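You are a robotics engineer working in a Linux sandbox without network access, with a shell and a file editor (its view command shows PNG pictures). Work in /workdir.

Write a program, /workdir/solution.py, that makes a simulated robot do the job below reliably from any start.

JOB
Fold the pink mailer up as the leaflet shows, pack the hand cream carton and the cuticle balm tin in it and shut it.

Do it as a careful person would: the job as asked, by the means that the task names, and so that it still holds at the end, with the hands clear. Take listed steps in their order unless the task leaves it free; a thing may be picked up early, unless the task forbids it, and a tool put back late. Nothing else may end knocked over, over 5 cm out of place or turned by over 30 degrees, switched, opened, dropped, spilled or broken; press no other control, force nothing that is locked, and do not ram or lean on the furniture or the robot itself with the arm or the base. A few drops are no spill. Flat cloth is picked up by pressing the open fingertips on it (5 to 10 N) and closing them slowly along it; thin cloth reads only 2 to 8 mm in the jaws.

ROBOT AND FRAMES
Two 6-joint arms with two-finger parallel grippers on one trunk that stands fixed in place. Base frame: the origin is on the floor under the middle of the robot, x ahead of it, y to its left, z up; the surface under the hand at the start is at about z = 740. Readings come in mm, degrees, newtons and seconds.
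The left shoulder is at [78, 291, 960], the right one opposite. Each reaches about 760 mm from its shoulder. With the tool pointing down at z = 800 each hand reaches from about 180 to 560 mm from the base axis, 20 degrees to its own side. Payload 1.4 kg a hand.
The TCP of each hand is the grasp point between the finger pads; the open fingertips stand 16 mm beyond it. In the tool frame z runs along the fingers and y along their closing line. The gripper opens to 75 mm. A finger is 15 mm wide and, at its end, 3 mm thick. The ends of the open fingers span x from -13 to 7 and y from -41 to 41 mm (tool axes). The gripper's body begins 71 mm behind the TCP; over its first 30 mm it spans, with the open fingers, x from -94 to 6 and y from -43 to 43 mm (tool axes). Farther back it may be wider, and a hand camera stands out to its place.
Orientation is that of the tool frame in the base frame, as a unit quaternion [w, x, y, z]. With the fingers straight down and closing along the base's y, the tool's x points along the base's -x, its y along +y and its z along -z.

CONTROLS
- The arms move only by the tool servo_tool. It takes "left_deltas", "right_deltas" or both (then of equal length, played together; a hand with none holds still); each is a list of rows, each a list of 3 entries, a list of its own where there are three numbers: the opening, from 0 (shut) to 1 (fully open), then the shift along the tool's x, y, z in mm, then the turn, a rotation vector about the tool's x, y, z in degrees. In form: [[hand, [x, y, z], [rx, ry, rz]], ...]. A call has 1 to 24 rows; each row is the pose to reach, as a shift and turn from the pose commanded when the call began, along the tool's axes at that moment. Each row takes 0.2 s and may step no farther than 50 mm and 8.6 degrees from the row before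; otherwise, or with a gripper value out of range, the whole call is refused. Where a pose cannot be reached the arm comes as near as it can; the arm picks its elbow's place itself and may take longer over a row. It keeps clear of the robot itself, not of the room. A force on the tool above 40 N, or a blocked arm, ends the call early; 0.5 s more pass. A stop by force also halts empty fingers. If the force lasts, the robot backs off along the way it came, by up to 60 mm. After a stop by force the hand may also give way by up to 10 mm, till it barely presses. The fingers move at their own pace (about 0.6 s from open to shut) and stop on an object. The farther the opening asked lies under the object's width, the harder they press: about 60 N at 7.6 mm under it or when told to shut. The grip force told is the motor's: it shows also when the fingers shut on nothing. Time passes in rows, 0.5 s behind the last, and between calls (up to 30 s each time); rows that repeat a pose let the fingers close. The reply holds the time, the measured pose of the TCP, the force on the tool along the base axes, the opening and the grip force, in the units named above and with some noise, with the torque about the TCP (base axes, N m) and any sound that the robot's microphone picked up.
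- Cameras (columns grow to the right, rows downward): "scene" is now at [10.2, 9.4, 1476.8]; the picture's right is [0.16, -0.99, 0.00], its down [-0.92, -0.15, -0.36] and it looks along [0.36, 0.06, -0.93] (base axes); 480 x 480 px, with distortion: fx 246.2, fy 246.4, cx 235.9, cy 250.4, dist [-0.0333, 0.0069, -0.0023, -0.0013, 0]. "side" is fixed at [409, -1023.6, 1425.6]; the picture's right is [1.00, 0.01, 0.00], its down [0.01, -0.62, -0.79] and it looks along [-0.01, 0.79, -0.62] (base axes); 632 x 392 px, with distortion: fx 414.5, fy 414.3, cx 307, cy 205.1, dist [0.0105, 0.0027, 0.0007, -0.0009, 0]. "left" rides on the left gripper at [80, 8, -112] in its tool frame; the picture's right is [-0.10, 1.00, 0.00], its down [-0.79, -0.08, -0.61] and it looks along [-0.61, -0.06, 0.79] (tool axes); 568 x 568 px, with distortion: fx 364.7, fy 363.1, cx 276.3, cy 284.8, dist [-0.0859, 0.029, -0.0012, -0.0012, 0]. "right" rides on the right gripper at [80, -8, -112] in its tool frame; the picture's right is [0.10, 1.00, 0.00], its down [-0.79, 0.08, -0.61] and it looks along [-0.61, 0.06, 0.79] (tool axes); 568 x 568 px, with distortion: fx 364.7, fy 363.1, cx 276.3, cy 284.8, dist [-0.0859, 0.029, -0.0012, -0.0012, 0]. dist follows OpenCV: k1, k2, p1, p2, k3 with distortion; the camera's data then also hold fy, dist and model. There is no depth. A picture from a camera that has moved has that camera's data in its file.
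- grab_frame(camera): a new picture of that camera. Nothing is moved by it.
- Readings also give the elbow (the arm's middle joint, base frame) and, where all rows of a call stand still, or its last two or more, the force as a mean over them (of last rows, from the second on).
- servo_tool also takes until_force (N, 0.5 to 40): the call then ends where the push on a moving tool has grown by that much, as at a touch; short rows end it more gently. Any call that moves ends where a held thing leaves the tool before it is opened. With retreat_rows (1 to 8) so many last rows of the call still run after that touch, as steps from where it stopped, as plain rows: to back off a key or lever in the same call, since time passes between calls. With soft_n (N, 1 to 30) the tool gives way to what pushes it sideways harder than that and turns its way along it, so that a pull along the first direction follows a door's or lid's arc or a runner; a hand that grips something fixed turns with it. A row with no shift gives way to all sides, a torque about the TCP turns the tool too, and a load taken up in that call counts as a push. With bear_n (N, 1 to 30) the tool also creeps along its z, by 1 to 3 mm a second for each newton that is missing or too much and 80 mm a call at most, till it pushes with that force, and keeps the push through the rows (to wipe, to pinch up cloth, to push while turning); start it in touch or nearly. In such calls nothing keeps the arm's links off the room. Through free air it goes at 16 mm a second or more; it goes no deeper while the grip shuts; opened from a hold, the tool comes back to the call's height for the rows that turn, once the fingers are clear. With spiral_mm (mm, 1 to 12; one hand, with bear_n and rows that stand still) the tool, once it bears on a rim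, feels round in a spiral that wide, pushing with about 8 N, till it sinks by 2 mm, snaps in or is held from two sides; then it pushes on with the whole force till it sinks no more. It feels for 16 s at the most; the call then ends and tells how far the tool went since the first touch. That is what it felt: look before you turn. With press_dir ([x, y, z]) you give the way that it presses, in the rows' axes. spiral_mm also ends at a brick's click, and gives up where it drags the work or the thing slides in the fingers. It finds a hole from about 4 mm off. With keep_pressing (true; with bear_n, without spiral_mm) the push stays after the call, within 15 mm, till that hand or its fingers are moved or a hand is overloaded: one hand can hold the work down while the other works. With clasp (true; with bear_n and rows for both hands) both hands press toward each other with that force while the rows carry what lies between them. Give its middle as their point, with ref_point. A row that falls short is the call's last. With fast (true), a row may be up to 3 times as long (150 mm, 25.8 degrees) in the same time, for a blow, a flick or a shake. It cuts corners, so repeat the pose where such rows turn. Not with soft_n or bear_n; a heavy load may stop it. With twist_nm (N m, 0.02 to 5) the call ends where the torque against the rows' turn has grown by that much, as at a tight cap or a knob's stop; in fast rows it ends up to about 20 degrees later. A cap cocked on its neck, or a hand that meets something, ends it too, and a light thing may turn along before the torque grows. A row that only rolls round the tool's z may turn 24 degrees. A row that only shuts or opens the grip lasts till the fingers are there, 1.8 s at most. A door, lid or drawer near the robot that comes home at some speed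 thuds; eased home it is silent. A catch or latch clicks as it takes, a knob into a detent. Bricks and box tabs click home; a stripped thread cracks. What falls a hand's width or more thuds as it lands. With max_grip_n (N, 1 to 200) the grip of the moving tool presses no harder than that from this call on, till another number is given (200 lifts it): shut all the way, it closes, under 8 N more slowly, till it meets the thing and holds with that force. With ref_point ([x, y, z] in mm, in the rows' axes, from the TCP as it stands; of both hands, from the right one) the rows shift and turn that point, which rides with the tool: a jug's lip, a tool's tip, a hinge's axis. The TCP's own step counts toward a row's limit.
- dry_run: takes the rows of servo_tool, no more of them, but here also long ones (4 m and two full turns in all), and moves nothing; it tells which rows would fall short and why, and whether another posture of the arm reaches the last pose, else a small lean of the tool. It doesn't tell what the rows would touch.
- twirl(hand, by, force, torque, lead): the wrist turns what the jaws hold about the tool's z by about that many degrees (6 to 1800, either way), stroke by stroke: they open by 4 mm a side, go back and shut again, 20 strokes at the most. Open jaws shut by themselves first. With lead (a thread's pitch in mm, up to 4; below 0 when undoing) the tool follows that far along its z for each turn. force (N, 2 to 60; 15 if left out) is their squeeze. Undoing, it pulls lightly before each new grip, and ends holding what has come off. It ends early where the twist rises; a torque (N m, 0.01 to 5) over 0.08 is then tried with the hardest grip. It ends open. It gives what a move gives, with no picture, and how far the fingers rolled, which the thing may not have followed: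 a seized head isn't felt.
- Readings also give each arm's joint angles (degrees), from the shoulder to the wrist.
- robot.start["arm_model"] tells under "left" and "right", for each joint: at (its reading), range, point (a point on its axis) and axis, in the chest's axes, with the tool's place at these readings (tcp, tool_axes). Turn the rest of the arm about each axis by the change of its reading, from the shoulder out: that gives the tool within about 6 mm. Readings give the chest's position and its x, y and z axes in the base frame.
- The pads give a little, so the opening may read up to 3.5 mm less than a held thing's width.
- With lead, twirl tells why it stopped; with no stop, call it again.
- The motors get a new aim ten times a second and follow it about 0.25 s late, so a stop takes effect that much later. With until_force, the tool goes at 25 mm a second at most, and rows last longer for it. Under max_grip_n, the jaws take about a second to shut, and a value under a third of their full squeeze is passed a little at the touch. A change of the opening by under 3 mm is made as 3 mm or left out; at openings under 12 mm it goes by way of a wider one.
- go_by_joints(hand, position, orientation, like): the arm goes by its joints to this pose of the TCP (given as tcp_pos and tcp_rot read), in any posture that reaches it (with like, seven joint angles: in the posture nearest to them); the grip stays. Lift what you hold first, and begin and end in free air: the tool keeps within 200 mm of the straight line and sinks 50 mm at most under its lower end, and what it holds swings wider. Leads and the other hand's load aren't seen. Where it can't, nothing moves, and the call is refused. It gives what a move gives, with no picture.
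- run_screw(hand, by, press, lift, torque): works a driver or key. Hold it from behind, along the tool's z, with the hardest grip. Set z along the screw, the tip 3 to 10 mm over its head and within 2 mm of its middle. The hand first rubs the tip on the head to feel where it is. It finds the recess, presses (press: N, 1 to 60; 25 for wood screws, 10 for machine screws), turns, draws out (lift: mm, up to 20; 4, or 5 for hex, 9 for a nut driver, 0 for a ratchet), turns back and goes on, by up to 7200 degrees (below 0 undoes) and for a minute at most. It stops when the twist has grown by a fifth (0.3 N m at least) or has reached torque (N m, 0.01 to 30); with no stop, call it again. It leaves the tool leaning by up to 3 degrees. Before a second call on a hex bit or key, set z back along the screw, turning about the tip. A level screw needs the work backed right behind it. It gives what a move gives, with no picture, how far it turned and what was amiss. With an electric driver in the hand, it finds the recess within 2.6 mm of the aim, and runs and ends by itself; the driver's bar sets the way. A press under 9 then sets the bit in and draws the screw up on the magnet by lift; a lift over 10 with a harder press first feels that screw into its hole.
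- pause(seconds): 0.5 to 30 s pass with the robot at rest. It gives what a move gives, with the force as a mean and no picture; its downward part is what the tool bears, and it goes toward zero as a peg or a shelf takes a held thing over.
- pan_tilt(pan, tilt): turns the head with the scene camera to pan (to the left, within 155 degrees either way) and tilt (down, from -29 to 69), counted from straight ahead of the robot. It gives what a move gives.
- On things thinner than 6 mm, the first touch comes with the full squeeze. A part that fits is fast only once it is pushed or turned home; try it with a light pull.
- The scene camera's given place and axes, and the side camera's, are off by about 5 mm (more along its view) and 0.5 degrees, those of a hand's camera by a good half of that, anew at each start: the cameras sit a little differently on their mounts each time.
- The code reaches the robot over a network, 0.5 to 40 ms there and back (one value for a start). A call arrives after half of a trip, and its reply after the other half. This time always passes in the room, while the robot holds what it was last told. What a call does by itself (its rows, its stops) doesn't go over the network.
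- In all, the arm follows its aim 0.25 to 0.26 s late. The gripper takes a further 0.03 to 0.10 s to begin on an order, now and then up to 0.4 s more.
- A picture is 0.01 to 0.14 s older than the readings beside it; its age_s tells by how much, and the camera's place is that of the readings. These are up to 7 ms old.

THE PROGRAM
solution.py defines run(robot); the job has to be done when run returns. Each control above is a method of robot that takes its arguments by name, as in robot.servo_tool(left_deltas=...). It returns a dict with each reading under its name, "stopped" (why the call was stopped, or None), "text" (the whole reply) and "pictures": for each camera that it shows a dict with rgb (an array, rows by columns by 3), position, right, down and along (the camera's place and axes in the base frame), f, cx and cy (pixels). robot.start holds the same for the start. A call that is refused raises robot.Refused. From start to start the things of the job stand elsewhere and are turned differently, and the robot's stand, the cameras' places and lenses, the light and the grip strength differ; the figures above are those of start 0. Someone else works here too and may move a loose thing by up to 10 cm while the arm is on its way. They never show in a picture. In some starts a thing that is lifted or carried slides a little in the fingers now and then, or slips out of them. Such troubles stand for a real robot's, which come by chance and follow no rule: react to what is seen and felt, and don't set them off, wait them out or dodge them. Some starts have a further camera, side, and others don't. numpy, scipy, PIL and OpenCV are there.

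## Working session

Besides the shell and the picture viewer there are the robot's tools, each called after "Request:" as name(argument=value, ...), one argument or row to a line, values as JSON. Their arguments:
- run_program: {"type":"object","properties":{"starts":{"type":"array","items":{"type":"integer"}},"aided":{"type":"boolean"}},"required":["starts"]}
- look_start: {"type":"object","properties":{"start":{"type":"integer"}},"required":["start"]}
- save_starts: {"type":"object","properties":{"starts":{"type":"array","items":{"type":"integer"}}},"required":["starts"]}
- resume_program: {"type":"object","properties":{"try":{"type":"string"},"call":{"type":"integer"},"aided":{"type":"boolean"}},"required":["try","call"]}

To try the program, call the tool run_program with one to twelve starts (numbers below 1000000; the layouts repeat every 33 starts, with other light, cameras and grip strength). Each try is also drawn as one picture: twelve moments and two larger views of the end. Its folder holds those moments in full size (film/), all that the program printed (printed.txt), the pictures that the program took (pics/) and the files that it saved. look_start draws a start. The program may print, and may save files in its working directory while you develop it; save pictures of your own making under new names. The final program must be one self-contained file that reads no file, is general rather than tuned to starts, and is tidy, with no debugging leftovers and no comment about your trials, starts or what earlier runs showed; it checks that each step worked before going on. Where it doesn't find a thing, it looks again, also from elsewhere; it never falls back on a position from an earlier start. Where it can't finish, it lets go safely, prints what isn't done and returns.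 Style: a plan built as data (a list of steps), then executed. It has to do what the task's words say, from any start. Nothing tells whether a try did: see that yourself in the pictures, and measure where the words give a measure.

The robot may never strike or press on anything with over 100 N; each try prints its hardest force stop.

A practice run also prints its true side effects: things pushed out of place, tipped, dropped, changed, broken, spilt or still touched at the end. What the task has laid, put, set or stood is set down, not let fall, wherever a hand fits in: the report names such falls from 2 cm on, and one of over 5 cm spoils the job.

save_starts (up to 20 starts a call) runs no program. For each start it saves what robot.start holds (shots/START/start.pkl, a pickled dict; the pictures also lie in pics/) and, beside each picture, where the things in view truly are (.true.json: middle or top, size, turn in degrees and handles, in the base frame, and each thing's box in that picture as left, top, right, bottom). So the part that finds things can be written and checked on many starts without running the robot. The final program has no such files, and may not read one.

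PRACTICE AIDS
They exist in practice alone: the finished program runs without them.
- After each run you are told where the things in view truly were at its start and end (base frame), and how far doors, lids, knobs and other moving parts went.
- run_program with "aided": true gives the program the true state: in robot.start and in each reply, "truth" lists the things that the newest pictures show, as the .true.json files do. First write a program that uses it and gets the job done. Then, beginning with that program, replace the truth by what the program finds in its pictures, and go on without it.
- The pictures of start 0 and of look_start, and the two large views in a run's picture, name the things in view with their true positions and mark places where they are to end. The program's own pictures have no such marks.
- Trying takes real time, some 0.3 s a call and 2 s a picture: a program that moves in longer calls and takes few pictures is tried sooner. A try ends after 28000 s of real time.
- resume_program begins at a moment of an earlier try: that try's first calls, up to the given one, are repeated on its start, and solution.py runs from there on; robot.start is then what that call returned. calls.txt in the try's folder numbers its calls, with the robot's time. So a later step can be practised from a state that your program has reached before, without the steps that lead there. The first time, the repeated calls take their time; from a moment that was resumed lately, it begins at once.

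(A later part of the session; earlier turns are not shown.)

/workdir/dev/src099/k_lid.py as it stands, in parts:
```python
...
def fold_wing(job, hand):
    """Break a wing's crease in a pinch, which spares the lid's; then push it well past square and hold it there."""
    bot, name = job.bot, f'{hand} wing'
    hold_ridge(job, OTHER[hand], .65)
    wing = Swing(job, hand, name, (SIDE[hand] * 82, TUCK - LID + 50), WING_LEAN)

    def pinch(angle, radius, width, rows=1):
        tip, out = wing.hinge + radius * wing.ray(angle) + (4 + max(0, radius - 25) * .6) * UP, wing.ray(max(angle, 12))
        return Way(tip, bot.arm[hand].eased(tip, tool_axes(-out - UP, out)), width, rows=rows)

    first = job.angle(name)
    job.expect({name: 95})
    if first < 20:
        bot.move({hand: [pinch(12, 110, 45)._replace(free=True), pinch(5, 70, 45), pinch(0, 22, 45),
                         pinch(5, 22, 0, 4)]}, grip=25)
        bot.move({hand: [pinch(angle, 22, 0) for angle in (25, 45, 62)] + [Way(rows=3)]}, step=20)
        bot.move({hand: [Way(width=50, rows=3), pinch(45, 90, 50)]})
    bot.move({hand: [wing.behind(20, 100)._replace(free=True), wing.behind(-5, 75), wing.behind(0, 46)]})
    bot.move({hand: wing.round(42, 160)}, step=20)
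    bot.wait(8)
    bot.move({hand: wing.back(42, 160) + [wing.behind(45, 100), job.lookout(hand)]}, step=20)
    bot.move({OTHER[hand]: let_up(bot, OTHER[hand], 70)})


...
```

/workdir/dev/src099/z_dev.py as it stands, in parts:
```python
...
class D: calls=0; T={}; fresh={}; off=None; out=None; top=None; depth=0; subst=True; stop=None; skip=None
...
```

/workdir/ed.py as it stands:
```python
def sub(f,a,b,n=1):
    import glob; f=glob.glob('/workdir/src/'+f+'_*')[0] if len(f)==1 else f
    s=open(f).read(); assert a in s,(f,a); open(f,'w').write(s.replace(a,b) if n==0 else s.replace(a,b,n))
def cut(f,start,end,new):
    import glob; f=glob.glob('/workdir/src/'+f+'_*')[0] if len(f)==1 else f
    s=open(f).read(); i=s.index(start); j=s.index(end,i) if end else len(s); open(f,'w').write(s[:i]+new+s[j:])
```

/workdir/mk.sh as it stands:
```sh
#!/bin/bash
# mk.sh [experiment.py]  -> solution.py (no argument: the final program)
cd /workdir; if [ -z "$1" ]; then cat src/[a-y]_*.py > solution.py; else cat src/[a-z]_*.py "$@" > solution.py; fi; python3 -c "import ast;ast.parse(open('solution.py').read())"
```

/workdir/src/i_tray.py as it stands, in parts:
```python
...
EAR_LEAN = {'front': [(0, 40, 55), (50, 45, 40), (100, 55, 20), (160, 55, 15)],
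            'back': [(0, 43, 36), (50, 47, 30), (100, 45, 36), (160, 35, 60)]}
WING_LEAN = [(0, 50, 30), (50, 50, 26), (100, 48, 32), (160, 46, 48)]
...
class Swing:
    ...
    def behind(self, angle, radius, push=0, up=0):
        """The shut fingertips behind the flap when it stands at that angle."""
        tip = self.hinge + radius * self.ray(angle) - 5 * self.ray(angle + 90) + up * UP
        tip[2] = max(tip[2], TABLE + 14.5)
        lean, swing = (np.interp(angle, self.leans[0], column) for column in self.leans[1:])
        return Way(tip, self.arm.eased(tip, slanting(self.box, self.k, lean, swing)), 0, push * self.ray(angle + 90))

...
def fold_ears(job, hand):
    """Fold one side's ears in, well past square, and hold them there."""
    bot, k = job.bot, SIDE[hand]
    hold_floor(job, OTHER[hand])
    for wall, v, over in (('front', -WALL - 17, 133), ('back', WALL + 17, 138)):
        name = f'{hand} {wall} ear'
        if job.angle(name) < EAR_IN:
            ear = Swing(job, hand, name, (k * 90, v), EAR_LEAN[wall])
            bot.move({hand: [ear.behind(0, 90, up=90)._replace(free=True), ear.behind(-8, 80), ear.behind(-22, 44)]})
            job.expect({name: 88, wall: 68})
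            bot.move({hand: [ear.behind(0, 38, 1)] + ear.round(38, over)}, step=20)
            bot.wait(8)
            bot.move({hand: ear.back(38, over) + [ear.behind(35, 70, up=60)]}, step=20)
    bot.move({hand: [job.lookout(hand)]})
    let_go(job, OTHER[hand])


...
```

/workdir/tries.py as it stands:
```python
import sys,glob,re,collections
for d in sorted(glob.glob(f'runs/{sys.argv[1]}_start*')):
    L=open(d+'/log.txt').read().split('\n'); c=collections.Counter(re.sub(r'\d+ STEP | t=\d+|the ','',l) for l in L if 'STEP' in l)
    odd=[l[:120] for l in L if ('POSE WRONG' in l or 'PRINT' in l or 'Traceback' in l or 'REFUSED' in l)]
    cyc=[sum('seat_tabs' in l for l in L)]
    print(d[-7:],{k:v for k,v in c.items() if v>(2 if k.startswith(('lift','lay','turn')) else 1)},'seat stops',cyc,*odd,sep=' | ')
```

```bash
cd /workdir && python3 - <<'E'
exec(open('ed.py').read())
sub('i',"'back': [(0, 43, 36), (50, 47, 30), (100, 45, 36), (160, 35, 60)]}","'back': [(0, 42, 46), (50, 46, 32), (100, 45, 36), (160, 35, 60)]}")
sub('i',"[ear.behind(0, 90, up=90)._replace(free=True), ear.behind(-8, 80), ear.behind(-22, 44)]","[ear.behind(0, 80, up=90)._replace(free=True), ear.behind(-6, 67), ear.behind(-20, 44)]")
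sub('k',"wing.behind(-5, 75), wing.behind(0, 46)]","wing.behind(0, 72), wing.behind(5, 46)]")
E
python3 u11.py 2 full | cut -c1-300 | grep -v "^[a-z ]* [0-9]*s \[" | grep "ears\|wing"; grep STEP runs/099_start70/log.txt | sed -n 10,16p
cat > e6.py <<'E'
D.subst=False
E
./mk.sh e6.py
```

```text
  ~~ fold the left ears in l rail/LI 2[-90,-17,22]
  ~~ fold the right ears in r finger/RBE -0[126,87,14]
fold the right ears in | 4: -14 bar[ 555. -213.  818.] | 22: 22 bar
fold the right wing | 4: 11 bar[ 570. -229.  912.] | 22: 47 bar
203 STEP raise the back wall t=303
220 STEP fold the front and the back wall up t=337
238 STEP turn the box to face the robot t=381
249 STEP turn the box to face the robot t=409
259 STEP lift the left side t=433
272 STEP lift the left side t=461
284 STEP lift the right side t=482
```

Request:
run_program(
  starts=[103,88,101,99,93,82,72,84,75,71,73,74],
  aided=true,
)

```text
start 103: the program ran to its end; ended at 1213 s after 647 calls; force stops 0; side effects: none; picture: runs/104_start103/film.png
truly, at the start (base frame, mm): pink mailer middle [282.0, 25.0, 741.0], turned -118.0 degrees; hand cream carton middle [221.0, 319.0, 750.0], turned 94.0 degrees; pink mailer inside top [285.0, 23.0, 743.0], turned -118.0 degrees; cuticle balm tin middle [411.0, -252.0, 749.0], turned 1.0 degrees; pink mailer left wall top middle [358.0, 166.0, 741.0], turned to 0.0 degrees (shut 90.0, open 0.0); pink mailer left outer wall middle [341.0, 135.0, 741.0], turned to -0.0 degrees (shut 90.0, open 0.0); pink mailer left inner wall middle [374.0, 196.0, 741.0], turned to 0.0 degrees (shut 90.0, open 0.0); pink mailer left back ear middle [413.0, 85.0, 741.0], turned to 0.0 degrees (shut 90.0, open 0.0); pink mailer left front ear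 middle [260.0, 167.0, 741.0], turned to -0.0 degrees (shut 90.0, open 0.0); pink mailer right outer wall middle [222.0, -85.0, 741.0], turned to -0.0 degrees (shut 90.0, open 0.0); pink mailer right back ear middle [303.0, -117.0, 741.0], turned to 0.0 degrees (shut 90.0, open 0.0); pink mailer right wall top middle [206.0, -115.0, 741.0], turned to 0.0 degrees (shut 90.0, open 0.0); pink mailer right inner wall middle [189.0, -146.0, 741.0], turned to 0.0 degrees (shut 90.0, open 0.0); pink mailer back wall middle [359.0, -17.0, 741.0], turned to -0.0 degrees (shut 90.0, open 0.0); pink mailer left lid wing middle [485.0, 34.0, 741.0], turned to 0.0 degrees (shut 90.0, open 0.0); pink mailer right front ear middle [151.0, -35.0, 741.0], turned to -0.0 degrees (shut 90.0, open 0.0)
truly, at the end (base frame, mm): pink mailer middle [439.0, 39.0, 741.0], turned -92.0 degrees; hand cream carton middle [438.0, 71.0, 753.0], turned 177.0 degrees; pink mailer inside top [443.0, 39.0, 743.0], turned -92.0 degrees; cuticle balm tin middle [434.0, 13.0, 752.0], turned -10.0 degrees; leaflet middle [651.0, -392.0, 873.0], turned -78.0 degrees
truly, parts that move: pink mailer left wall top turns from 90 (shut) to 0 (open) degrees: 0 at the start, -2.8 to 91.5 on the way, 89.5 at the end; pink mailer left outer wall turns from 90 (shut) to 0 (open) degrees: -0 at the start, -0.2 to 90.5 on the way, 89.6 at the end; pink mailer left inner wall turns from 90 (shut) to 0 (open) degrees: 0 at the start, 0 to 127.5 on the way, 89.9 at the end; pink mailer left back ear turns from 90 (shut) to 0 (open) degrees: 0 at the start, -13.7 to 146 on the way, 89.5 at the end; pink mailer left front ear turns from 90 (shut) to 0 (open) degrees: -0 at the start, -6.2 to 154 on the way, 89.5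 at the end; pink mailer right outer wall turns from 90 (shut) to 0 (open) degrees: -0 at the start, -0.2 to 90.5 on the way, 89.6 at the end; pink mailer right back ear turns from 90 (shut) to 0 (open) degrees: 0 at the start, -11.8 to 144.4 on the way, 89.5 at the end; pink mailer right wall top turns from 90 (shut) to 0 (open) degrees: 0 at the start, -3.1 to 93.9 on the way, 92.7 at the end

start 88: the program ran to its end; ended at 1181 s after 636 calls; force stops 1, the hardest at 40 N; side effects: none; picture: runs/104_start88/film.png
truly, at the start (base frame, mm): pink mailer middle [444.0, -22.0, 741.0], turned -15.0 degrees; hand cream carton middle [497.0, 393.0, 750.0], turned -177.0 degrees; pink mailer inside top [445.0, -18.0, 743.0], turned -15.0 degrees; cuticle balm tin middle [461.0, -268.0, 749.0], turned -176.0 degrees; pink mailer left lid wing middle [387.0, 174.0, 741.0], turned to 0.0 degrees (shut 90.0, open 0.0); pink mailer left front ear middle [311.0, -76.0, 741.0], turned to -0.0 degrees (shut 90.0, open 0.0); pink mailer left back ear middle [355.0, 91.0, 741.0], turned to 0.0 degrees (shut 90.0, open 0.0); pink mailer front wall middle [422.0, -107.0, 741.0], turned to 0.0 degrees (shut 90.0, open 0.0); pink mailer lid middle [488.0, 147.0, 741.0], turned to -0.0 degrees (shut 90.0, open 0.0); pink mailer left outer wall middle [323.0, 10.0, 741.0], turned to -0.0 degrees (shut 90.0, open 0.0); pink mailer tuck flap middle [509.0, 227.0, 741.0], turned to -0.0 degrees (shut 90.0, open 0.0); pink mailer left wall top middle [289.0, 19.0, 741.0], turned to 0.0 degrees (shut 90.0, open 0.0); pink mailer back wall middle [466.0, 63.0, 741.0], turned to -0.0 degrees (shut 90.0, open 0.0); pink mailer left inner wall middle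 [256.0, 27.0, 741.0], turned to 0.0 degrees (shut 90.0, open 0.0); pink mailer right front ear middle [533.0, -135.0, 741.0], turned to -0.0 degrees (shut 90.0, open 0.0); pink mailer right lid wing middle [590.0, 121.0, 741.0], turned to 0.0 degrees (shut 90.0, open 0.0)
truly, at the end (base frame, mm): pink mailer middle [456.0, 26.0, 741.0], turned -87.0 degrees; hand cream carton middle [453.0, 59.0, 753.0], turned -176.0 degrees; pink mailer inside top [460.0, 26.0, 743.0], turned -87.0 degrees; cuticle balm tin middle [454.0, -2.0, 752.0], turned -179.0 degrees; leaflet middle [687.0, -371.0, 873.0], turned -74.0 degrees
truly, parts that move: pink mailer left lid wing turns from 90 (shut) to 0 (open) degrees: 0 at the start, 0 to 161.3 on the way, 95.6 at the end; pink mailer left front ear turns from 90 (shut) to 0 (open) degrees: -0 at the start, -3.5 to 146.5 on the way, 89.5 at the end; pink mailer left back ear turns from 90 (shut) to 0 (open) degrees: 0 at the start, -14.5 to 145.3 on the way, 89.5 at the end; pink mailer front wall turns from 90 (shut) to 0 (open) degrees: 0 at the start, 0 to 137.3 on the way, 89.3 at the end; pink mailer lid turns from 90 (shut) to 0 (open) degrees: -0 at the start, -5.2 to 91.5 on the way, 91.5 at the end; pink mailer left outer wall turns from 90 (shut) to 0 (open) degrees: -0 at the start, -0.2 to 90.4 on the way, 89.6 at the end; pink mailer tuck flap turns from 90 (shut) to 0 (open) degrees: -0 at the start, -0 to 108.7 on the way, 88.1 at the end; pink mailer left wall top turns from 90 (shut) to 0 (open) degrees: 0 at the start, -3 to 94.9 on the way, 92.2 at the end
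lift the left side: stopped in row 12 (left hand): the force on the tool passed its limit at 40 N (the readings are from after the stop); the commanded pose is now the measured one

start 101: the program ran to its end; ended at 1175 s after 630 calls; force stops 0; side effects: none; picture: runs/104_start101/film.png
truly, at the start (base frame, mm): pink mailer middle [328.0, 94.0, 741.0], turned -107.0 degrees; hand cream carton middle [351.0, 494.0, 750.0], turned 76.0 degrees; pink mailer inside top [332.0, 93.0, 743.0], turned -107.0 degrees; cuticle balm tin middle [417.0, -168.0, 749.0], turned -22.0 degrees; pink mailer right outer wall middle [292.0, -25.0, 741.0], turned to -0.0 degrees (shut 90.0, open 0.0); pink mailer right wall top middle [281.0, -58.0, 741.0], turned to 0.0 degrees (shut 90.0, open 0.0); pink mailer right front ear middle [212.0, 10.0, 741.0], turned to -0.0 degrees (shut 90.0, open 0.0); pink mailer right inner wall middle [271.0, -91.0, 741.0], turned to 0.0 degrees (shut 90.0, open 0.0); pink mailer right back ear middle [377.0, -41.0, 741.0], turned to 0.0 degrees (shut 90.0, open 0.0); pink mailer left front ear middle [279.0, 230.0, 741.0], turned to -0.0 degrees (shut 90.0, open 0.0); pink mailer front wall middle [244.0, 120.0, 741.0], turned to 0.0 degrees (shut 90.0, open 0.0); pink mailer left wall top middle [375.0, 247.0, 741.0], turned to 0.0 degrees (shut 90.0, open 0.0); pink mailer left inner wall middle [385.0, 280.0, 741.0], turned to 0.0 degrees (shut 90.0, open 0.0); pink mailer left outer wall middle [365.0, 214.0, 741.0], turned to -0.0 degrees (shut 90.0, open 0.0); pink mailer back wall middle [413.0, 68.0, 741.0], turned to -0.0 degrees (shut 90.0, open 0.0); pink mailer right lid wing middle [465.0, -58.0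, 741.0], turned to 0.0 degrees (shut 90.0, open 0.0)
truly, at the end (base frame, mm): pink mailer middle [434.0, -5.0, 741.0], turned -91.0 degrees; pink mailer inside top [438.0, -5.0, 743.0], turned -91.0 degrees; cuticle balm tin middle [434.0, -31.0, 752.0], turned -42.0 degrees
truly, parts that move: pink mailer right outer wall turns from 90 (shut) to 0 (open) degrees: -0 at the start, -0.1 to 90.5 on the way, 89.6 at the end; pink mailer right wall top turns from 90 (shut) to 0 (open) degrees: 0 at the start, -3 to 94.3 on the way, 92.5 at the end; pink mailer right front ear turns from 90 (shut) to 0 (open) degrees: -0 at the start, -4.5 to 152.7 on the way, 89.5 at the end; pink mailer right inner wall turns from 90 (shut) to 0 (open) degrees: 0 at the start, 0 to 136.2 on the way, 86.9 at the end; pink mailer right back ear turns from 90 (shut) to 0 (open) degrees: 0 at the start, -13.5 to 144.8 on the way, 89.5 at the end; pink mailer left front ear turns from 90 (shut) to 0 (open) degrees: -0 at the start, -4.5 to 145.7 on the way, 89.5 at the end; pink mailer front wall turns from 90 (shut) to 0 (open) degrees: 0 at the start, 0 to 138 on the way, 89.3 at the end; pink mailer left wall top turns from 90 (shut) to 0 (open) degrees: 0 at the start, -3.1 to 81.1 on the way, 79.6 at the end

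start 99: the program ran to its end; ended at 1314 s after 716 calls; force stops 2, the hardest at 40 N; side effects: none; picture: runs/104_start99/film.png
truly, at the start (base frame, mm): pink mailer middle [294.0, 53.0, 741.0], turned -39.0 degrees; hand cream carton middle [205.0, 356.0, 750.0], turned -161.0 degrees; pink mailer inside top [297.0, 56.0, 743.0], turned -39.0 degrees; cuticle balm tin middle [430.0, -261.0, 749.0], turned 11.0 degrees; pink mailer left lid wing middle [321.0, 256.0, 741.0], turned to 0.0 degrees (shut 90.0, open 0.0); pink mailer front wall middle [239.0, -15.0, 741.0], turned to 0.0 degrees (shut 90.0, open 0.0); pink mailer lid middle [403.0, 190.0, 741.0], turned to -0.0 degrees (shut 90.0, open 0.0); pink mailer right front ear middle [330.0, -86.0, 741.0], turned to -0.0 degrees (shut 90.0, open 0.0); pink mailer left back ear middle [259.0, 193.0, 741.0], turned to 0.0 degrees (shut 90.0, open 0.0); pink mailer back wall middle [349.0, 122.0, 741.0], turned to -0.0 degrees (shut 90.0, open 0.0); pink mailer tuck flap middle [455.0, 254.0, 741.0], turned to -0.0 degrees (shut 90.0, open 0.0); pink mailer right outer wall middle [392.0, -25.0, 741.0], turned to -0.0 degrees (shut 90.0, open 0.0); pink mailer right wall top middle [419.0, -46.0, 741.0], turned to 0.0 degrees (shut 90.0, open 0.0); pink mailer left outer wall middle [197.0, 131.0, 741.0], turned to -0.0 degrees (shut 90.0, open 0.0); pink mailer right lid wing middle [486.0, 124.0, 741.0], turned to 0.0 degrees (shut 90.0, open 0.0); pink mailer left front ear middle [150.0, 58.0, 741.0], turned to -0.0 degrees (shut 90.0, open 0.0)
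truly, at the end (base frame, mm): pink mailer middle [430.0, 15.0, 741.0], turned -92.0 degrees; hand cream carton middle [431.0, 48.0, 753.0], turned 178.0 degrees; pink mailer inside top [434.0, 15.0, 743.0], turned -92.0 degrees; cuticle balm tin middle [423.0, -12.0, 752.0], turned 3.0 degrees; leaflet middle [663.0, -494.0, 873.0], turned -95.0 degrees
truly, parts that move: pink mailer left lid wing turns from 90 (shut) to 0 (open) degrees: 0 at the start, 0 to 164.4 on the way, 97.5 at the end; pink mailer front wall turns from 90 (shut) to 0 (open) degrees: 0 at the start, -0.2 to 139.7 on the way, 89.4 at the end; pink mailer lid turns from 90 (shut) to 0 (open) degrees: -0 at the start, -5.4 to 91.5 on the way, 91.5 at the end; pink mailer right front ear turns from 90 (shut) to 0 (open) degrees: -0 at the start, -6.7 to 148.4 on the way, 89.5 at the end; pink mailer left back ear turns from 90 (shut) to 0 (open) degrees: 0 at the start, -16.8 to 145.7 on the way, 89.5 at the end; pink mailer back wall turns from 90 (shut) to 0 (open) degrees: -0 at the start, -0.1 to 143.8 on the way, 90.9 at the end; pink mailer tuck flap turns from 90 (shut) to 0 (open) degrees: -0 at the start, -0 to 115.6 on the way, 88.1 at the end; pink mailer right outer wall turns from 90 (shut) to 0 (open) degrees: -0 at the start, -0.1 to 90.5 on the way, 89.6 at the end
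lay the blank sideways: stopped in row 4 (right hand): the force on the tool passed its limit at 40 N (the readings are from after the stop); the commanded pose is now the measured one
pack the hand cream carton: stopped in row 5 (left hand): the held thing left the tool; the commanded pose is now the measured one

start 93: the program ran to its end; ended at 1219 s after 648 calls; force stops 0; side effects: none; picture: runs/104_start93/film.png
truly, at the start (base frame, mm): pink mailer middle [511.0, -17.0, 741.0], turned 42.0 degrees; hand cream carton middle [706.0, 242.0, 750.0], turned -108.0 degrees; pink mailer inside top [509.0, -14.0, 743.0], turned 42.0 degrees; cuticle balm tin middle [648.0, -320.0, 749.0], turned -41.0 degrees; pink mailer tuck flap middle [341.0, 176.0, 741.0], turned to -0.0 degrees (shut 90.0, open 0.0); pink mailer right lid wing middle [474.0, 184.0, 741.0], turned to 0.0 degrees (shut 90.0, open 0.0); pink mailer left inner wall middle [366.0, -146.0, 741.0], turned to 0.0 degrees (shut 90.0, open 0.0)
truly, at the end (base frame, mm): pink mailer middle [456.0, 17.0, 741.0], turned -88.0 degrees; hand cream carton middle [451.0, 52.0, 753.0], turned -178.0 degrees; pink mailer inside top [460.0, 17.0, 743.0], turned -88.0 degrees; cuticle balm tin middle [457.0, -10.0, 752.0], turned -36.0 degrees
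truly, parts that move: pink mailer tuck flap turns from 90 (shut) to 0 (open) degrees: -0 at the start, -0 to 115.5 on the way, 88.1 at the end; pink mailer right lid wing turns from 90 (shut) to 0 (open) degrees: 0 at the start, 0 to 165.4 on the way, 97.7 at the end; pink mailer left inner wall turns from 90 (shut) to 0 (open) degrees: 0 at the start, 0 to 130.9 on the way, 91 at the end; pink mailer right back ear turns from 90 (shut) to 0 (open) degrees: 0 at the start, -11.8 to 147.6 on the way, 89.5 at the end; pink mailer right wall top turns from 90 (shut) to 0 (open) degrees: 0 at the start, -3 to 95 on the way, 92.2 at the end; pink mailer right inner wall turns from 90 (shut) to 0 (open) degrees: 0 at the start, 0 to 136.5 on the way, 87.1 at the end; pink mailer right outer wall turns from 90 (shut) to 0 (open) degrees: -0 at the start, -0.1 to 90.5 on the way, 89.6 at the end; pink mailer lid turns from 90 (shut) to 0 (open) degrees: -0 at the start, -5.3 to 91.5 on the way, 91.5 at the end

start 82: the program ran to its end; ended at 1126 s after 596 calls; force stops 0; side effects: none; picture: runs/104_start82/film.png
truly, at the start (base frame, mm): pink mailer middle [440.0, 135.0, 741.0], turned 160.0 degrees; hand cream carton middle [459.0, 330.0, 750.0], turned -135.0 degrees; pink mailer inside top [438.0, 131.0, 743.0], turned 160.0 degrees; cuticle balm tin middle [527.0, -355.0, 749.0], turned -3.0 degrees; pink mailer right front ear middle [361.0, 256.0, 741.0], turned to -0.0 degrees (shut 90.0, open 0.0); pink mailer tuck flap middle [351.0, -107.0, 741.0], turned to -0.0 degrees (shut 90.0, open 0.0); pink mailer right inner wall middle [257.0, 202.0, 741.0], turned to 0.0 degrees (shut 90.0, open 0.0); pink mailer right wall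 top middle [289.0, 190.0, 741.0], turned to 0.0 degrees (shut 90.0, open 0.0); pink mailer right outer wall middle [322.0, 178.0, 741.0], turned to -0.0 degrees (shut 90.0, open 0.0); leaflet middle [712.0, -341.0, 873.0], turned -79.0 degrees
truly, at the end (base frame, mm): pink mailer middle [441.0, -13.0, 741.0], turned -87.0 degrees; hand cream carton middle [436.0, 20.0, 753.0], turned -177.0 degrees; pink mailer inside top [445.0, -13.0, 743.0], turned -87.0 degrees; cuticle balm tin middle [441.0, -40.0, 752.0], turned 8.0 degrees
truly, parts that move: pink mailer right front ear turns from 90 (shut) to 0 (open) degrees: -0 at the start, -6.7 to 150 on the way, 89.5 at the end; pink mailer tuck flap turns from 90 (shut) to 0 (open) degrees: -0 at the start, -0 to 113.2 on the way, 88.1 at the end; pink mailer right inner wall turns from 90 (shut) to 0 (open) degrees: 0 at the start, -0.1 to 136.9 on the way, 88.4 at the end; pink mailer right wall top turns from 90 (shut) to 0 (open) degrees: 0 at the start, -3.2 to 92.4 on the way, 91 at the end; pink mailer right outer wall turns from 90 (shut) to 0 (open) degrees: -0 at the start, -0.2 to 90.5 on the way, 89.6 at the end; pink mailer front wall turns from 90 (shut) to 0 (open) degrees: 0 at the start, 0 to 139.4 on the way, 89.5 at the end; pink mailer left front ear turns from 90 (shut) to 0 (open) degrees: -0 at the start, -6.7 to 148 on the way, 89.5 at the end; pink mailer left outer wall turns from 90 (shut) to 0 (open) degrees: -0 at the start, -0.2 to 90.4 on the way, 89.7 at the end

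start 72: the program ran to its end; ended at 1168 s after 630 calls; force stops 0; side effects: none; picture: runs/104_start72/film.png
truly, at the start (base frame, mm): pink mailer middle [371.0, -17.0, 741.0], turned -124.0 degrees; hand cream carton middle [377.0, 272.0, 750.0], turned -167.0 degrees; pink mailer inside top [374.0, -19.0, 743.0], turned -124.0 degrees; cuticle balm tin middle [476.0, -301.0, 749.0], turned 98.0 degrees; pink mailer left front ear middle [364.0, 127.0, 741.0], turned to -0.0 degrees (shut 90.0, open 0.0); pink mailer front wall middle [299.0, 32.0, 741.0], turned to 0.0 degrees (shut 90.0, open 0.0); pink mailer left outer wall middle [441.0, 86.0, 741.0], turned to -0.0 degrees (shut 90.0, open 0.0); pink mailer left wall top middle [461.0, 115.0, 741.0], turned to 0.0 degrees (shut 90.0, open 0.0); pink mailer left inner wall middle [480.0, 143.0, 741.0], turned to 0.0 degrees (shut 90.0, open 0.0); pink mailer right front ear middle [235.0, -64.0, 741.0], turned to -0.0 degrees (shut 90.0, open 0.0); pink mailer left back ear middle [507.0, 29.0, 741.0], turned to 0.0 degrees (shut 90.0, open 0.0); pink mailer back wall middle [444.0, -67.0, 741.0], turned to -0.0 degrees (shut 90.0, open 0.0); pink mailer right outer wall middle [301.0, -121.0, 741.0], turned to -0.0 degrees (shut 90.0, open 0.0); pink mailer right wall top middle [281.0, -149.0, 741.0], turned to 0.0 degrees (shut 90.0, open 0.0); pink mailer right back ear middle [378.0, -161.0, 741.0], turned to 0.0 degrees (shut 90.0, open 0.0); pink mailer left lid wing middle [575.0, -28.0, 741.0], turned to 0.0 degrees (shut 90.0, open 0.0)
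truly, at the end (base frame, mm): pink mailer middle [443.0, 1.0, 741.0], turned -91.0 degrees; hand cream carton middle [438.0, 36.0, 753.0], turned 179.0 degrees; pink mailer inside top [447.0, 1.0, 743.0], turned -91.0 degrees; cuticle balm tin middle [440.0, -25.0, 752.0], turned 99.0 degrees
truly, parts that move: pink mailer left front ear turns from 90 (shut) to 0 (open) degrees: -0 at the start, -5.5 to 144.2 on the way, 89.5 at the end; pink mailer front wall turns from 90 (shut) to 0 (open) degrees: 0 at the start, 0 to 138.6 on the way, 89.4 at the end; pink mailer left outer wall turns from 90 (shut) to 0 (open) degrees: -0 at the start, -0.1 to 90.4 on the way, 89.6 at the end; pink mailer left wall top turns from 90 (shut) to 0 (open) degrees: 0 at the start, -3 to 85.5 on the way, 83.4 at the end; pink mailer left inner wall turns from 90 (shut) to 0 (open) degrees: 0 at the start, 0 to 131.1 on the way, 95.9 at the end; pink mailer right front ear turns from 90 (shut) to 0 (open) degrees: -0 at the start, -5.5 to 149.8 on the way, 89.5 at the end; pink mailer left back ear turns from 90 (shut) to 0 (open) degrees: 0 at the start, -14.7 to 148.2 on the way, 89.5 at the end; pink mailer back wall turns from 90 (shut) to 0 (open) degrees: -0 at the start, -0.1 to 143.2 on the way, 90.9 at the end

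start 84: the program ran to its end; ended at 1238 s after 677 calls; force stops 0; side effects: none; picture: runs/104_start84/film.png
truly, at the start (base frame, mm): pink mailer middle [431.0, 67.0, 741.0], turned -81.0 degrees; hand cream carton middle [528.0, 360.0, 750.0], turned -150.0 degrees; pink mailer inside top [435.0, 68.0, 743.0], turned -81.0 degrees; cuticle balm tin middle [314.0, -233.0, 749.0], turned -30.0 degrees; pink mailer right front ear middle [364.0, -60.0, 741.0], turned to -0.0 degrees (shut 90.0, open 0.0); pink mailer front wall middle [345.0, 53.0, 741.0], turned to 0.0 degrees (shut 90.0, open 0.0); pink mailer right outer wall middle [451.0, -56.0, 741.0], turned to -0.0 degrees (shut 90.0, open 0.0); pink mailer right wall top middle [456.0, -91.0, 741.0], turned to 0.0 degrees (shut 90.0, open 0.0); pink mailer right inner wall middle [462.0, -125.0, 741.0], turned to 0.0 degrees (shut 90.0, open 0.0); pink mailer left front ear middle [328.0, 167.0, 741.0], turned to -0.0 degrees (shut 90.0, open 0.0); pink mailer right back ear middle [535.0, -33.0, 741.0], turned to 0.0 degrees (shut 90.0, open 0.0); pink mailer left outer wall middle [412.0, 190.0, 741.0], turned to -0.0 degrees (shut 90.0, open 0.0); pink mailer back wall middle [518.0, 81.0, 741.0], turned to -0.0 degrees (shut 90.0, open 0.0); pink mailer left wall top middle [406.0, 225.0, 741.0], turned to 0.0 degrees (shut 90.0, open 0.0); pink mailer left inner wall middle [401.0, 259.0, 741.0], turned to 0.0 degrees (shut 90.0, open 0.0); pink mailer left back ear middle [499.0, 194.0, 741.0], turned to 0.0 degrees (shut 90.0, open 0.0)
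truly, at the end (base frame, mm): pink mailer middle [443.0, -21.0, 741.0], turned -91.0 degrees; hand cream carton middle [439.0, 15.0, 753.0], turned 179.0 degrees; pink mailer inside top [447.0, -21.0, 743.0], turned -91.0 degrees; cuticle balm tin middle [440.0, -48.0, 752.0], turned -40.0 degrees
truly, parts that move: pink mailer right front ear turns from 90 (shut) to 0 (open) degrees: -0 at the start, -4.6 to 147.2 on the way, 89.5 at the end; pink mailer front wall turns from 90 (shut) to 0 (open) degrees: 0 at the start, 0 to 138.1 on the way, 89.3 at the end; pink mailer right outer wall turns from 90 (shut) to 0 (open) degrees: -0 at the start, -0.2 to 90.5 on the way, 89.6 at the end; pink mailer right wall top turns from 90 (shut) to 0 (open) degrees: 0 at the start, -3 to 93.3 on the way, 91.9 at the end; pink mailer right inner wall turns from 90 (shut) to 0 (open) degrees: 0 at the start, -0.1 to 136.2 on the way, 87.5 at the end; pink mailer left front ear turns from 90 (shut) to 0 (open) degrees: -0 at the start, -4.6 to 146.9 on the way, 89.5 at the end; pink mailer right back ear turns from 90 (shut) to 0 (open) degrees: 0 at the start, -10.5 to 143.6 on the way, 89.5 at the end; pink mailer left outer wall turns from 90 (shut) to 0 (open) degrees: -0 at the start, -0.2 to 90.4 on the way, 89.6 at the end
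put the cuticle balm tin aside: the grip missed the cuticle balm tin
put the cuticle balm tin aside: the cuticle balm tin lies elsewhere than it was seen

start 75: the program ran to its end; ended at 1178 s after 653 calls; force stops 0; side effects: none; picture: runs/104_start75/film.png
truly, at the start (base frame, mm): pink mailer middle [329.0, -16.0, 741.0], turned -54.0 degrees; hand cream carton middle [246.0, 288.0, 750.0], turned 57.0 degrees; pink mailer inside top [333.0, -14.0, 743.0], turned -54.0 degrees; cuticle balm tin middle [257.0, -303.0, 749.0], turned -106.0 degrees; pink mailer right front ear middle [326.0, -160.0, 741.0], turned to -0.0 degrees (shut 90.0, open 0.0); pink mailer left lid wing middle [410.0, 171.0, 741.0], turned to 0.0 degrees (shut 90.0, open 0.0); pink mailer left back ear middle [333.0, 128.0, 741.0], turned to 0.0 degrees (shut 90.0, open 0.0); pink mailer right wall top middle [423.0, -146.0, 741.0], turned to 0.0 degrees (shut 90.0, open 0.0); pink mailer right outer wall middle [402.0, -118.0, 741.0], turned to -0.0 degrees (shut 90.0, open 0.0); pink mailer right inner wall middle [443.0, -174.0, 741.0], turned to 0.0 degrees (shut 90.0, open 0.0); pink mailer left wall top middle [236.0, 114.0, 741.0], turned to 0.0 degrees (shut 90.0, open 0.0); pink mailer left outer wall middle [256.0, 85.0, 741.0], turned to -0.0 degrees (shut 90.0, open 0.0); pink mailer left inner wall middle [216.0, 141.0, 741.0], turned to 0.0 degrees (shut 90.0, open 0.0); pink mailer front wall middle [258.0, -67.0, 741.0], turned to 0.0 degrees (shut 90.0, open 0.0); pink mailer lid middle [471.0, 86.0, 741.0], turned to -0.0 degrees (shut 90.0, open 0.0); pink mailer back wall middle [401.0, 35.0, 741.0], turned to -0.0 degrees (shut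 90.0, open 0.0)
truly, at the end (base frame, mm): pink mailer middle [449.0, 8.0, 741.0], turned -93.0 degrees; hand cream carton middle [448.0, 43.0, 753.0], turned -3.0 degrees; pink mailer inside top [453.0, 8.0, 743.0], turned -93.0 degrees; cuticle balm tin middle [444.0, -18.0, 752.0], turned -17.0 degrees; leaflet middle [593.0, -453.0, 873.0], turned -98.0 degrees
truly, parts that move: pink mailer right front ear turns from 90 (shut) to 0 (open) degrees: -0 at the start, -7.7 to 151.7 on the way, 89.5 at the end; pink mailer left lid wing turns from 90 (shut) to 0 (open) degrees: 0 at the start, 0 to 163.5 on the way, 97 at the end; pink mailer left back ear turns from 90 (shut) to 0 (open) degrees: 0 at the start, -10.2 to 143.9 on the way, 89.5 at the end; pink mailer right wall top turns from 90 (shut) to 0 (open) degrees: 0 at the start, -2.9 to 91.5 on the way, 89.7 at the end; pink mailer right outer wall turns from 90 (shut) to 0 (open) degrees: -0 at the start, -0.2 to 90.5 on the way, 89.6 at the end; pink mailer right inner wall turns from 90 (shut) to 0 (open) degrees: 0 at the start, 0 to 138.8 on the way, 89.6 at the end; pink mailer left wall top turns from 90 (shut) to 0 (open) degrees: 0 at the start, -2.8 to 94.9 on the way, 91.7 at the end; pink mailer left outer wall turns from 90 (shut) to 0 (open) degrees: -0 at the start, -0.5 to 90.4 on the way, 89.6 at the end

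start 71: the program ran to its end; ended at 1177 s after 624 calls; force stops 0; side effects: none; picture: runs/104_start71/film.png
truly, at the start (base frame, mm): pink mailer middle [439.0, -165.0, 741.0], turned -1.0 degrees; hand cream carton middle [407.0, 254.0, 750.0], turned -150.0 degrees; pink mailer inside top [439.0, -161.0, 743.0], turned -1.0 degrees; cuticle balm tin middle [431.0, -373.0, 749.0], turned 137.0 degrees; pink mailer left lid wing middle [337.0, 11.0, 741.0], turned to 0.0 degrees (shut 90.0, open 0.0); pink mailer left front ear middle [323.0, -250.0, 741.0], turned to -0.0 degrees (shut 90.0, open 0.0); pink mailer left back ear middle [325.0, -77.0, 741.0], turned to 0.0 degrees (shut 90.0, open 0.0); pink mailer left wall top middle [279.0, -162.0, 741.0], turned to 0.0 degrees (shut 90.0, open 0.0); pink mailer left outer wall middle [314.0, -163.0, 741.0], turned to -0.0 degrees (shut 90.0, open 0.0); pink mailer left inner wall middle [245.0, -162.0, 741.0], turned to 0.0 degrees (shut 90.0, open 0.0); pink mailer lid middle [442.0, 9.0, 741.0], turned to -0.0 degrees (shut 90.0, open 0.0); pink mailer tuck flap middle [443.0, 92.0, 741.0], turned to -0.0 degrees (shut 90.0, open 0.0); pink mailer front wall middle [438.0, -253.0, 741.0], turned to 0.0 degrees (shut 90.0, open 0.0); pink mailer back wall middle [440.0, -77.0, 741.0], turned to -0.0 degrees (shut 90.0, open 0.0); pink mailer right lid wing middle [547.0, 8.0, 741.0], turned to 0.0 degrees (shut 90.0, open 0.0); pink mailer right front ear middle [553.0, -253.0, 741.0], turned to -0.0 degrees (shut 90.0, open 0.0)
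truly, at the end (base frame, mm): pink mailer middle [457.0, 23.0, 741.0], turned -87.0 degrees; hand cream carton middle [451.0, 60.0, 753.0], turned -177.0 degrees; pink mailer inside top [461.0, 24.0, 743.0], turned -87.0 degrees; cuticle balm tin middle [455.0, -3.0, 752.0], turned 150.0 degrees
truly, parts that move: pink mailer left lid wing turns from 90 (shut) to 0 (open) degrees: 0 at the start, 0 to 156.8 on the way, 92.9 at the end; pink mailer left front ear turns from 90 (shut) to 0 (open) degrees: -0 at the start, -6.8 to 145.3 on the way, 89.5 at the end; pink mailer left back ear turns from 90 (shut) to 0 (open) degrees: 0 at the start, -10.6 to 143.6 on the way, 89.5 at the end; pink mailer left wall top turns from 90 (shut) to 0 (open) degrees: 0 at the start, -3.3 to 86.5 on the way, 84.7 at the end; pink mailer left outer wall turns from 90 (shut) to 0 (open) degrees: -0 at the start, -0.1 to 90.4 on the way, 89.6 at the end; pink mailer left inner wall turns from 90 (shut) to 0 (open) degrees: 0 at the start, 0 to 130.4 on the way, 94.7 at the end; pink mailer lid turns from 90 (shut) to 0 (open) degrees: -0 at the start, -5.9 to 91.5 on the way, 91.5 at the end; pink mailer tuck flap turns from 90 (shut) to 0 (open) degrees: -0 at the start, -0.4 to 115.4 on the way, 88.1 at the end

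start 73: the program ran to its end; ended at 1321 s after 770 calls; force stops 0; side effects: none; picture: runs/104_start73/film.png
truly, at the start (base frame, mm): pink mailer middle [459.0, -76.0, 741.0], turned 25.0 degrees; hand cream carton middle [701.0, 196.0, 750.0], turned 177.0 degrees; pink mailer inside top [457.0, -72.0, 743.0], turned 25.0 degrees; cuticle balm tin middle [585.0, -236.0, 749.0], turned -21.0 degrees; pink mailer tuck flap middle [349.0, 156.0, 741.0], turned to -0.0 degrees (shut 90.0, open 0.0); pink mailer left front ear middle [392.0, -204.0, 741.0], turned to -0.0 degrees (shut 90.0, open 0.0); pink mailer left inner wall middle [284.0, -159.0, 741.0], turned to -0.0 degrees (shut 90.0, open 0.0); pink mailer left wall top middle [315.0, -145.0, 741.0], turned to -0.0 degrees (shut 90.0, open 0.0); pink mailer right lid wing middle [479.0, 127.0, 741.0], turned to 0.0 degrees (shut 90.0, open 0.0)
truly, at the end (base frame, mm): pink mailer middle [449.0, 0.0, 741.0], turned -89.0 degrees; hand cream carton middle [445.0, 35.0, 753.0], turned -179.0 degrees; pink mailer inside top [453.0, 1.0, 743.0], turned -89.0 degrees; cuticle balm tin middle [449.0, -24.0, 752.0], turned -31.0 degrees
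truly, parts that move: pink mailer tuck flap turns from 90 (shut) to 0 (open) degrees: -0 at the start, -0 to 117.2 on the way, 88.1 at the end; pink mailer left front ear turns from 90 (shut) to 0 (open) degrees: -0 at the start, -6.6 to 147.2 on the way, 89.5 at the end; pink mailer left inner wall turns from 90 (shut) to 0 (open) degrees: -0 at the start, -0 to 130.6 on the way, 89.4 at the end; pink mailer left wall top turns from 90 (shut) to 0 (open) degrees: -0 at the start, -3.2 to 92.2 on the way, 89.9 at the end; pink mailer right lid wing turns from 90 (shut) to 0 (open) degrees: 0 at the start, 0 to 162.6 on the way, 94.4 at the end; pink mailer lid turns from 90 (shut) to 0 (open) degrees: -0 at the start, -5.4 to 91.5 on the way, 91.5 at the end; pink mailer right back ear turns from 90 (shut) to 0 (open) degrees: 0 at the start, -12.6 to 144.2 on the way, 89.5 at the end; pink mailer back wall turns from 90 (shut) to 0 (open) degrees: -0 at the start, -0.2 to 142.2 on the way, 90.9 at the end
pack the hand cream carton: stopped in row 8 (left hand): the held thing left the tool; the commanded pose is now the measured one
pack the cuticle balm tin: stopped in row 7 (right hand): the held thing left the tool; the commanded pose is now the measured one

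start 74: the program ran to its end; ended at 1206 s after 637 calls; force stops 0; side effects: none; picture: runs/104_start74/film.png
truly, at the start (base frame, mm): pink mailer middle [415.0, 50.0, 741.0], turned 159.0 degrees; hand cream carton middle [396.0, 359.0, 750.0], turned -53.0 degrees; pink mailer inside top [414.0, 46.0, 743.0], turned 159.0 degrees; cuticle balm tin middle [518.0, -306.0, 749.0], turned -38.0 degrees; pink mailer lid middle [352.0, -113.0, 741.0], turned to -0.0 degrees (shut 90.0, open 0.0); pink mailer right lid wing middle [254.0, -75.0, 741.0], turned to 0.0 degrees (shut 90.0, open 0.0); pink mailer tuck flap middle [322.0, -190.0, 741.0], turned to -0.0 degrees (shut 90.0, open 0.0); pink mailer back wall middle [383.0, -32.0, 741.0], turned to -0.0 degrees (shut 90.0, open 0.0); pink mailer right back ear middle [277.0, 10.0, 741.0], turned to 0.0 degrees (shut 90.0, open 0.0); pink mailer left lid wing middle [450.0, -151.0, 741.0], turned to 0.0 degrees (shut 90.0, open 0.0); pink mailer left back ear middle [491.0, -72.0, 741.0], turned to 0.0 degrees (shut 90.0, open 0.0); pink mailer right outer wall middle [298.0, 95.0, 741.0], turned to -0.0 degrees (shut 90.0, open 0.0); pink mailer right wall top middle [266.0, 107.0, 741.0], turned to -0.0 degrees (shut 90.0, open 0.0); pink mailer right inner wall middle [234.0, 120.0, 741.0], turned to -0.0 degrees (shut 90.0, open 0.0); pink mailer left outer wall middle [532.0, 5.0, 741.0], turned to -0.0 degrees (shut 90.0, open 0.0); pink mailer front wall middle [447.0, 132.0, 741.0], turned to 0.0 degrees (shut 90.0, open 0.0)
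truly, at the end (base frame, mm): pink mailer middle [435.0, -8.0, 741.0], turned -91.0 degrees; hand cream carton middle [436.0, 27.0, 753.0], turned -1.0 degrees; pink mailer inside top [439.0, -9.0, 743.0], turned -91.0 degrees; cuticle balm tin middle [432.0, -35.0, 752.0], turned -38.0 degrees
truly, parts that move: pink mailer lid turns from 90 (shut) to 0 (open) degrees: -0 at the start, -5.3 to 91.5 on the way, 91.5 at the end; pink mailer right lid wing turns from 90 (shut) to 0 (open) degrees: 0 at the start, 0 to 164.6 on the way, 97.6 at the end; pink mailer tuck flap turns from 90 (shut) to 0 (open) degrees: -0 at the start, -0 to 115.6 on the way, 88.1 at the end; pink mailer back wall turns from 90 (shut) to 0 (open) degrees: -0 at the start, -0.1 to 143.9 on the way, 90.9 at the end; pink mailer right back ear turns from 90 (shut) to 0 (open) degrees: 0 at the start, -17 to 145.7 on the way, 89.5 at the end; pink mailer left lid wing turns from 90 (shut) to 0 (open) degrees: 0 at the start, 0 to 161.7 on the way, 95.9 at the end; pink mailer left back ear turns from 90 (shut) to 0 (open) degrees: 0 at the start, -17 to 144.7 on the way, 89.5 at the end; pink mailer right outer wall turns from 90 (shut) to 0 (open) degrees: -0 at the start, -0.2 to 90.5 on the way, 89.6 at the end
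```

```bash
cd /workdir && ls && python3 tries.py 104 | head -100; grep -l leant runs/104*/* 2>/dev/null | head
```

```text
dark.txt
dev
dev_phys
e1.py
e2.py
e3.py
e4.py
e5.py
e6.py
ed.py
face2.pkl
fake.py
fake_all.txt
fk.py
four.py
go.sh
last.sh
lg.sh
lib.py
mk.sh
mont.py
ov.py
ov0.png
ov1.png
ov2.png
p.py
pics
runs
shots
side2.pkl
solution.py
src
st.py
start0
t1.py
t2.py
t3.py
t4.py
t5.py
t6.py
t7.py
t8.py
tr.sh
tries.py
trl.sh
u1.py
u10.py
u11.py
u12.py
u13.py
u14.py
u2.py
u3.py
u4.py
u5.py
u6.py
u7.py
u8.py
u9.py
v.png
v2.png
tart101 | {} | seat stops | [5]
tart103 | {'fold tuck flap': 2} | seat stops | [4]
start71 | {} | seat stops | [5]
start72 | {} | seat stops | [5]
start73 | {'put hand cream carton aside': 3, 'put cuticle balm tin aside': 3, 'pack hand cream carton': 2, 'pack cuticle balm tin': 2} | seat stops | [4] | 501 PRINT pack the hand cream carton: stopped in row 8 (left hand): the held thing left the tool; the commanded pose is  | 591 PRINT pack the cuticle balm tin: stopped in row 7 (right hand): the held thing left the tool; the commanded pose is 
start74 | {'fold tuck flap': 2} | seat stops | [4]
start75 | {} | seat stops | [4]
start82 | {} | seat stops | [5]
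start84 | {'put cuticle balm tin aside': 3, 'lay blank sideways': 3} | seat stops | [4] | 106 PRINT put the cuticle balm tin aside: the grip missed the cuticle balm tin | 117 PRINT put the cuticle balm tin aside: the cuticle balm tin lies elsewhere than it was seen
start88 | {'lift left side': 3} | seat stops | [4] | 247 PRINT lift the left side: stopped in row 12 (left hand): the force on the tool passed its limit at 40 N (the reading
start93 | {'put hand cream carton aside': 2, 'lay blank sideways': 3} | seat stops | [5]
start99 | {'put hand cream carton aside': 2, 'lay blank sideways': 3, 'pack hand cream carton': 2, 'fold tuck flap': 2} | seat stops | [5] | 145 PRINT lay the blank sideways: stopped in row 4 (right hand): the force on the tool passed its limit at 40 N (the rea | 510 PRINT pack the hand cream carton: stopped in row 5 (left hand): the held thing left the tool; the commanded pose is 
```

```bash
cd /workdir && wc -l src/*.py && awk 'length > 120 {print FILENAME": "FNR": "length}' src/[a-y]*.py; cat mk.sh; cat lg.sh; ls runs | tail -15
```

```text
   108 src/a_geometry.py
   163 src/b_arms.py
   187 src/c_motion.py
   104 src/d_mailer.py
   232 src/e_vision.py
    67 src/f_things.py
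   182 src/g_eyes.py
   213 src/h_blank.py
   261 src/i_tray.py
   253 src/j_pack.py
   149 src/k_lid.py
   116 src/y_plan.py
   134 src/z_dev.py
  2169 total
#!/bin/bash
# mk.sh [experiment.py]  -> solution.py (no argument: the final program)
cd /workdir; if [ -z "$1" ]; then cat src/[a-y]_*.py > solution.py; else cat src/[a-z]_*.py "$@" > solution.py; fi; python3 -c "import ast;ast.parse(open('solution.py').read())"
#!/bin/bash
# lg.sh RUN[_startS] [from-pattern] [to-pattern] : compact logs
for d in $(ls -d runs/$1 runs/$1_start* 2>/dev/null); do echo "== $d"; python3 - $d/log.txt "${2:-STEP}" "${3:-XXXX}" <<'P'
import sys,re
on=False; out=''; last={}
def brief(m):
    n,v,e=m.group(1),int(m.group(3)),m.group(4)
    if n in last and abs(last[n]-v)<4 and (not e or abs(int(e[1:-1]))<6): return ''
    last[n]=v; return m.group(0)
for l in open(sys.argv[1]):
    l=l.rstrip(); on=on or re.search(sys.argv[2],l)
    if not on: continue
    if re.search(sys.argv[3],l): break
    if 'refine' in l:
        m=re.search(r'err \[(.*)\]',l)
        if m and max(abs(float(x)) for x in m.group(1).split())<3.5: continue
    if '  thing ' in l:
        m=re.search(r'thing (.*) \[.*\] (\S+) err \[(.*)\]',l)
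        if m: e=[float(x) for x in m.group(3).split()]; l=f'{m.group(1)[-3:]}{m.group(2)}/{(e[0]**2+e[1]**2)**.5:.0f}'
    if '  !! ' in l: l=re.sub(r'\(the readings are.*|; the commanded pose.*|approached as far as the arm can: |the force on the tool passed its limit at |stopped in ','',l)
    if 'PRINT' in l:
        if 'stopped in row' in l: continue
        l=l[:130]
    if 'STEP' in l: out+='\n'+re.sub(r'\b(the|STEP|and) | t=\d+','',l)+':'
    elif ' look ' in l:
        l=re.sub(r' (\w+)([=~])(-?\d+)(\([-+]\d+\))?',brief,l); m=re.search(r' err\[(.*?)\]',l)
        if m and max(abs(float(x)) for x in m.group(1).split())<2.5: l=l.replace(m.group(0),'')
        l=re.sub(r'\[([^\]]*)\]',lambda m:'['+' '.join(f'{float(x):.0f}' for x in m.group(1).split())+']',l)
        out+=re.sub(r'\s+',' ',re.sub(r'^\d+\s+look \S+s',' ',l))
    else: out+=('\n' if '>' in l else ' ')+re.sub(r'\s+',' ',l)[:220].replace('[ ','[')
print(out)
P
done
101_start60
102_start60
103_start60
104_start101
104_start103
104_start71
104_start72
104_start73
104_start74
104_start75
104_start82
104_start84
104_start88
104_start93
104_start99
```

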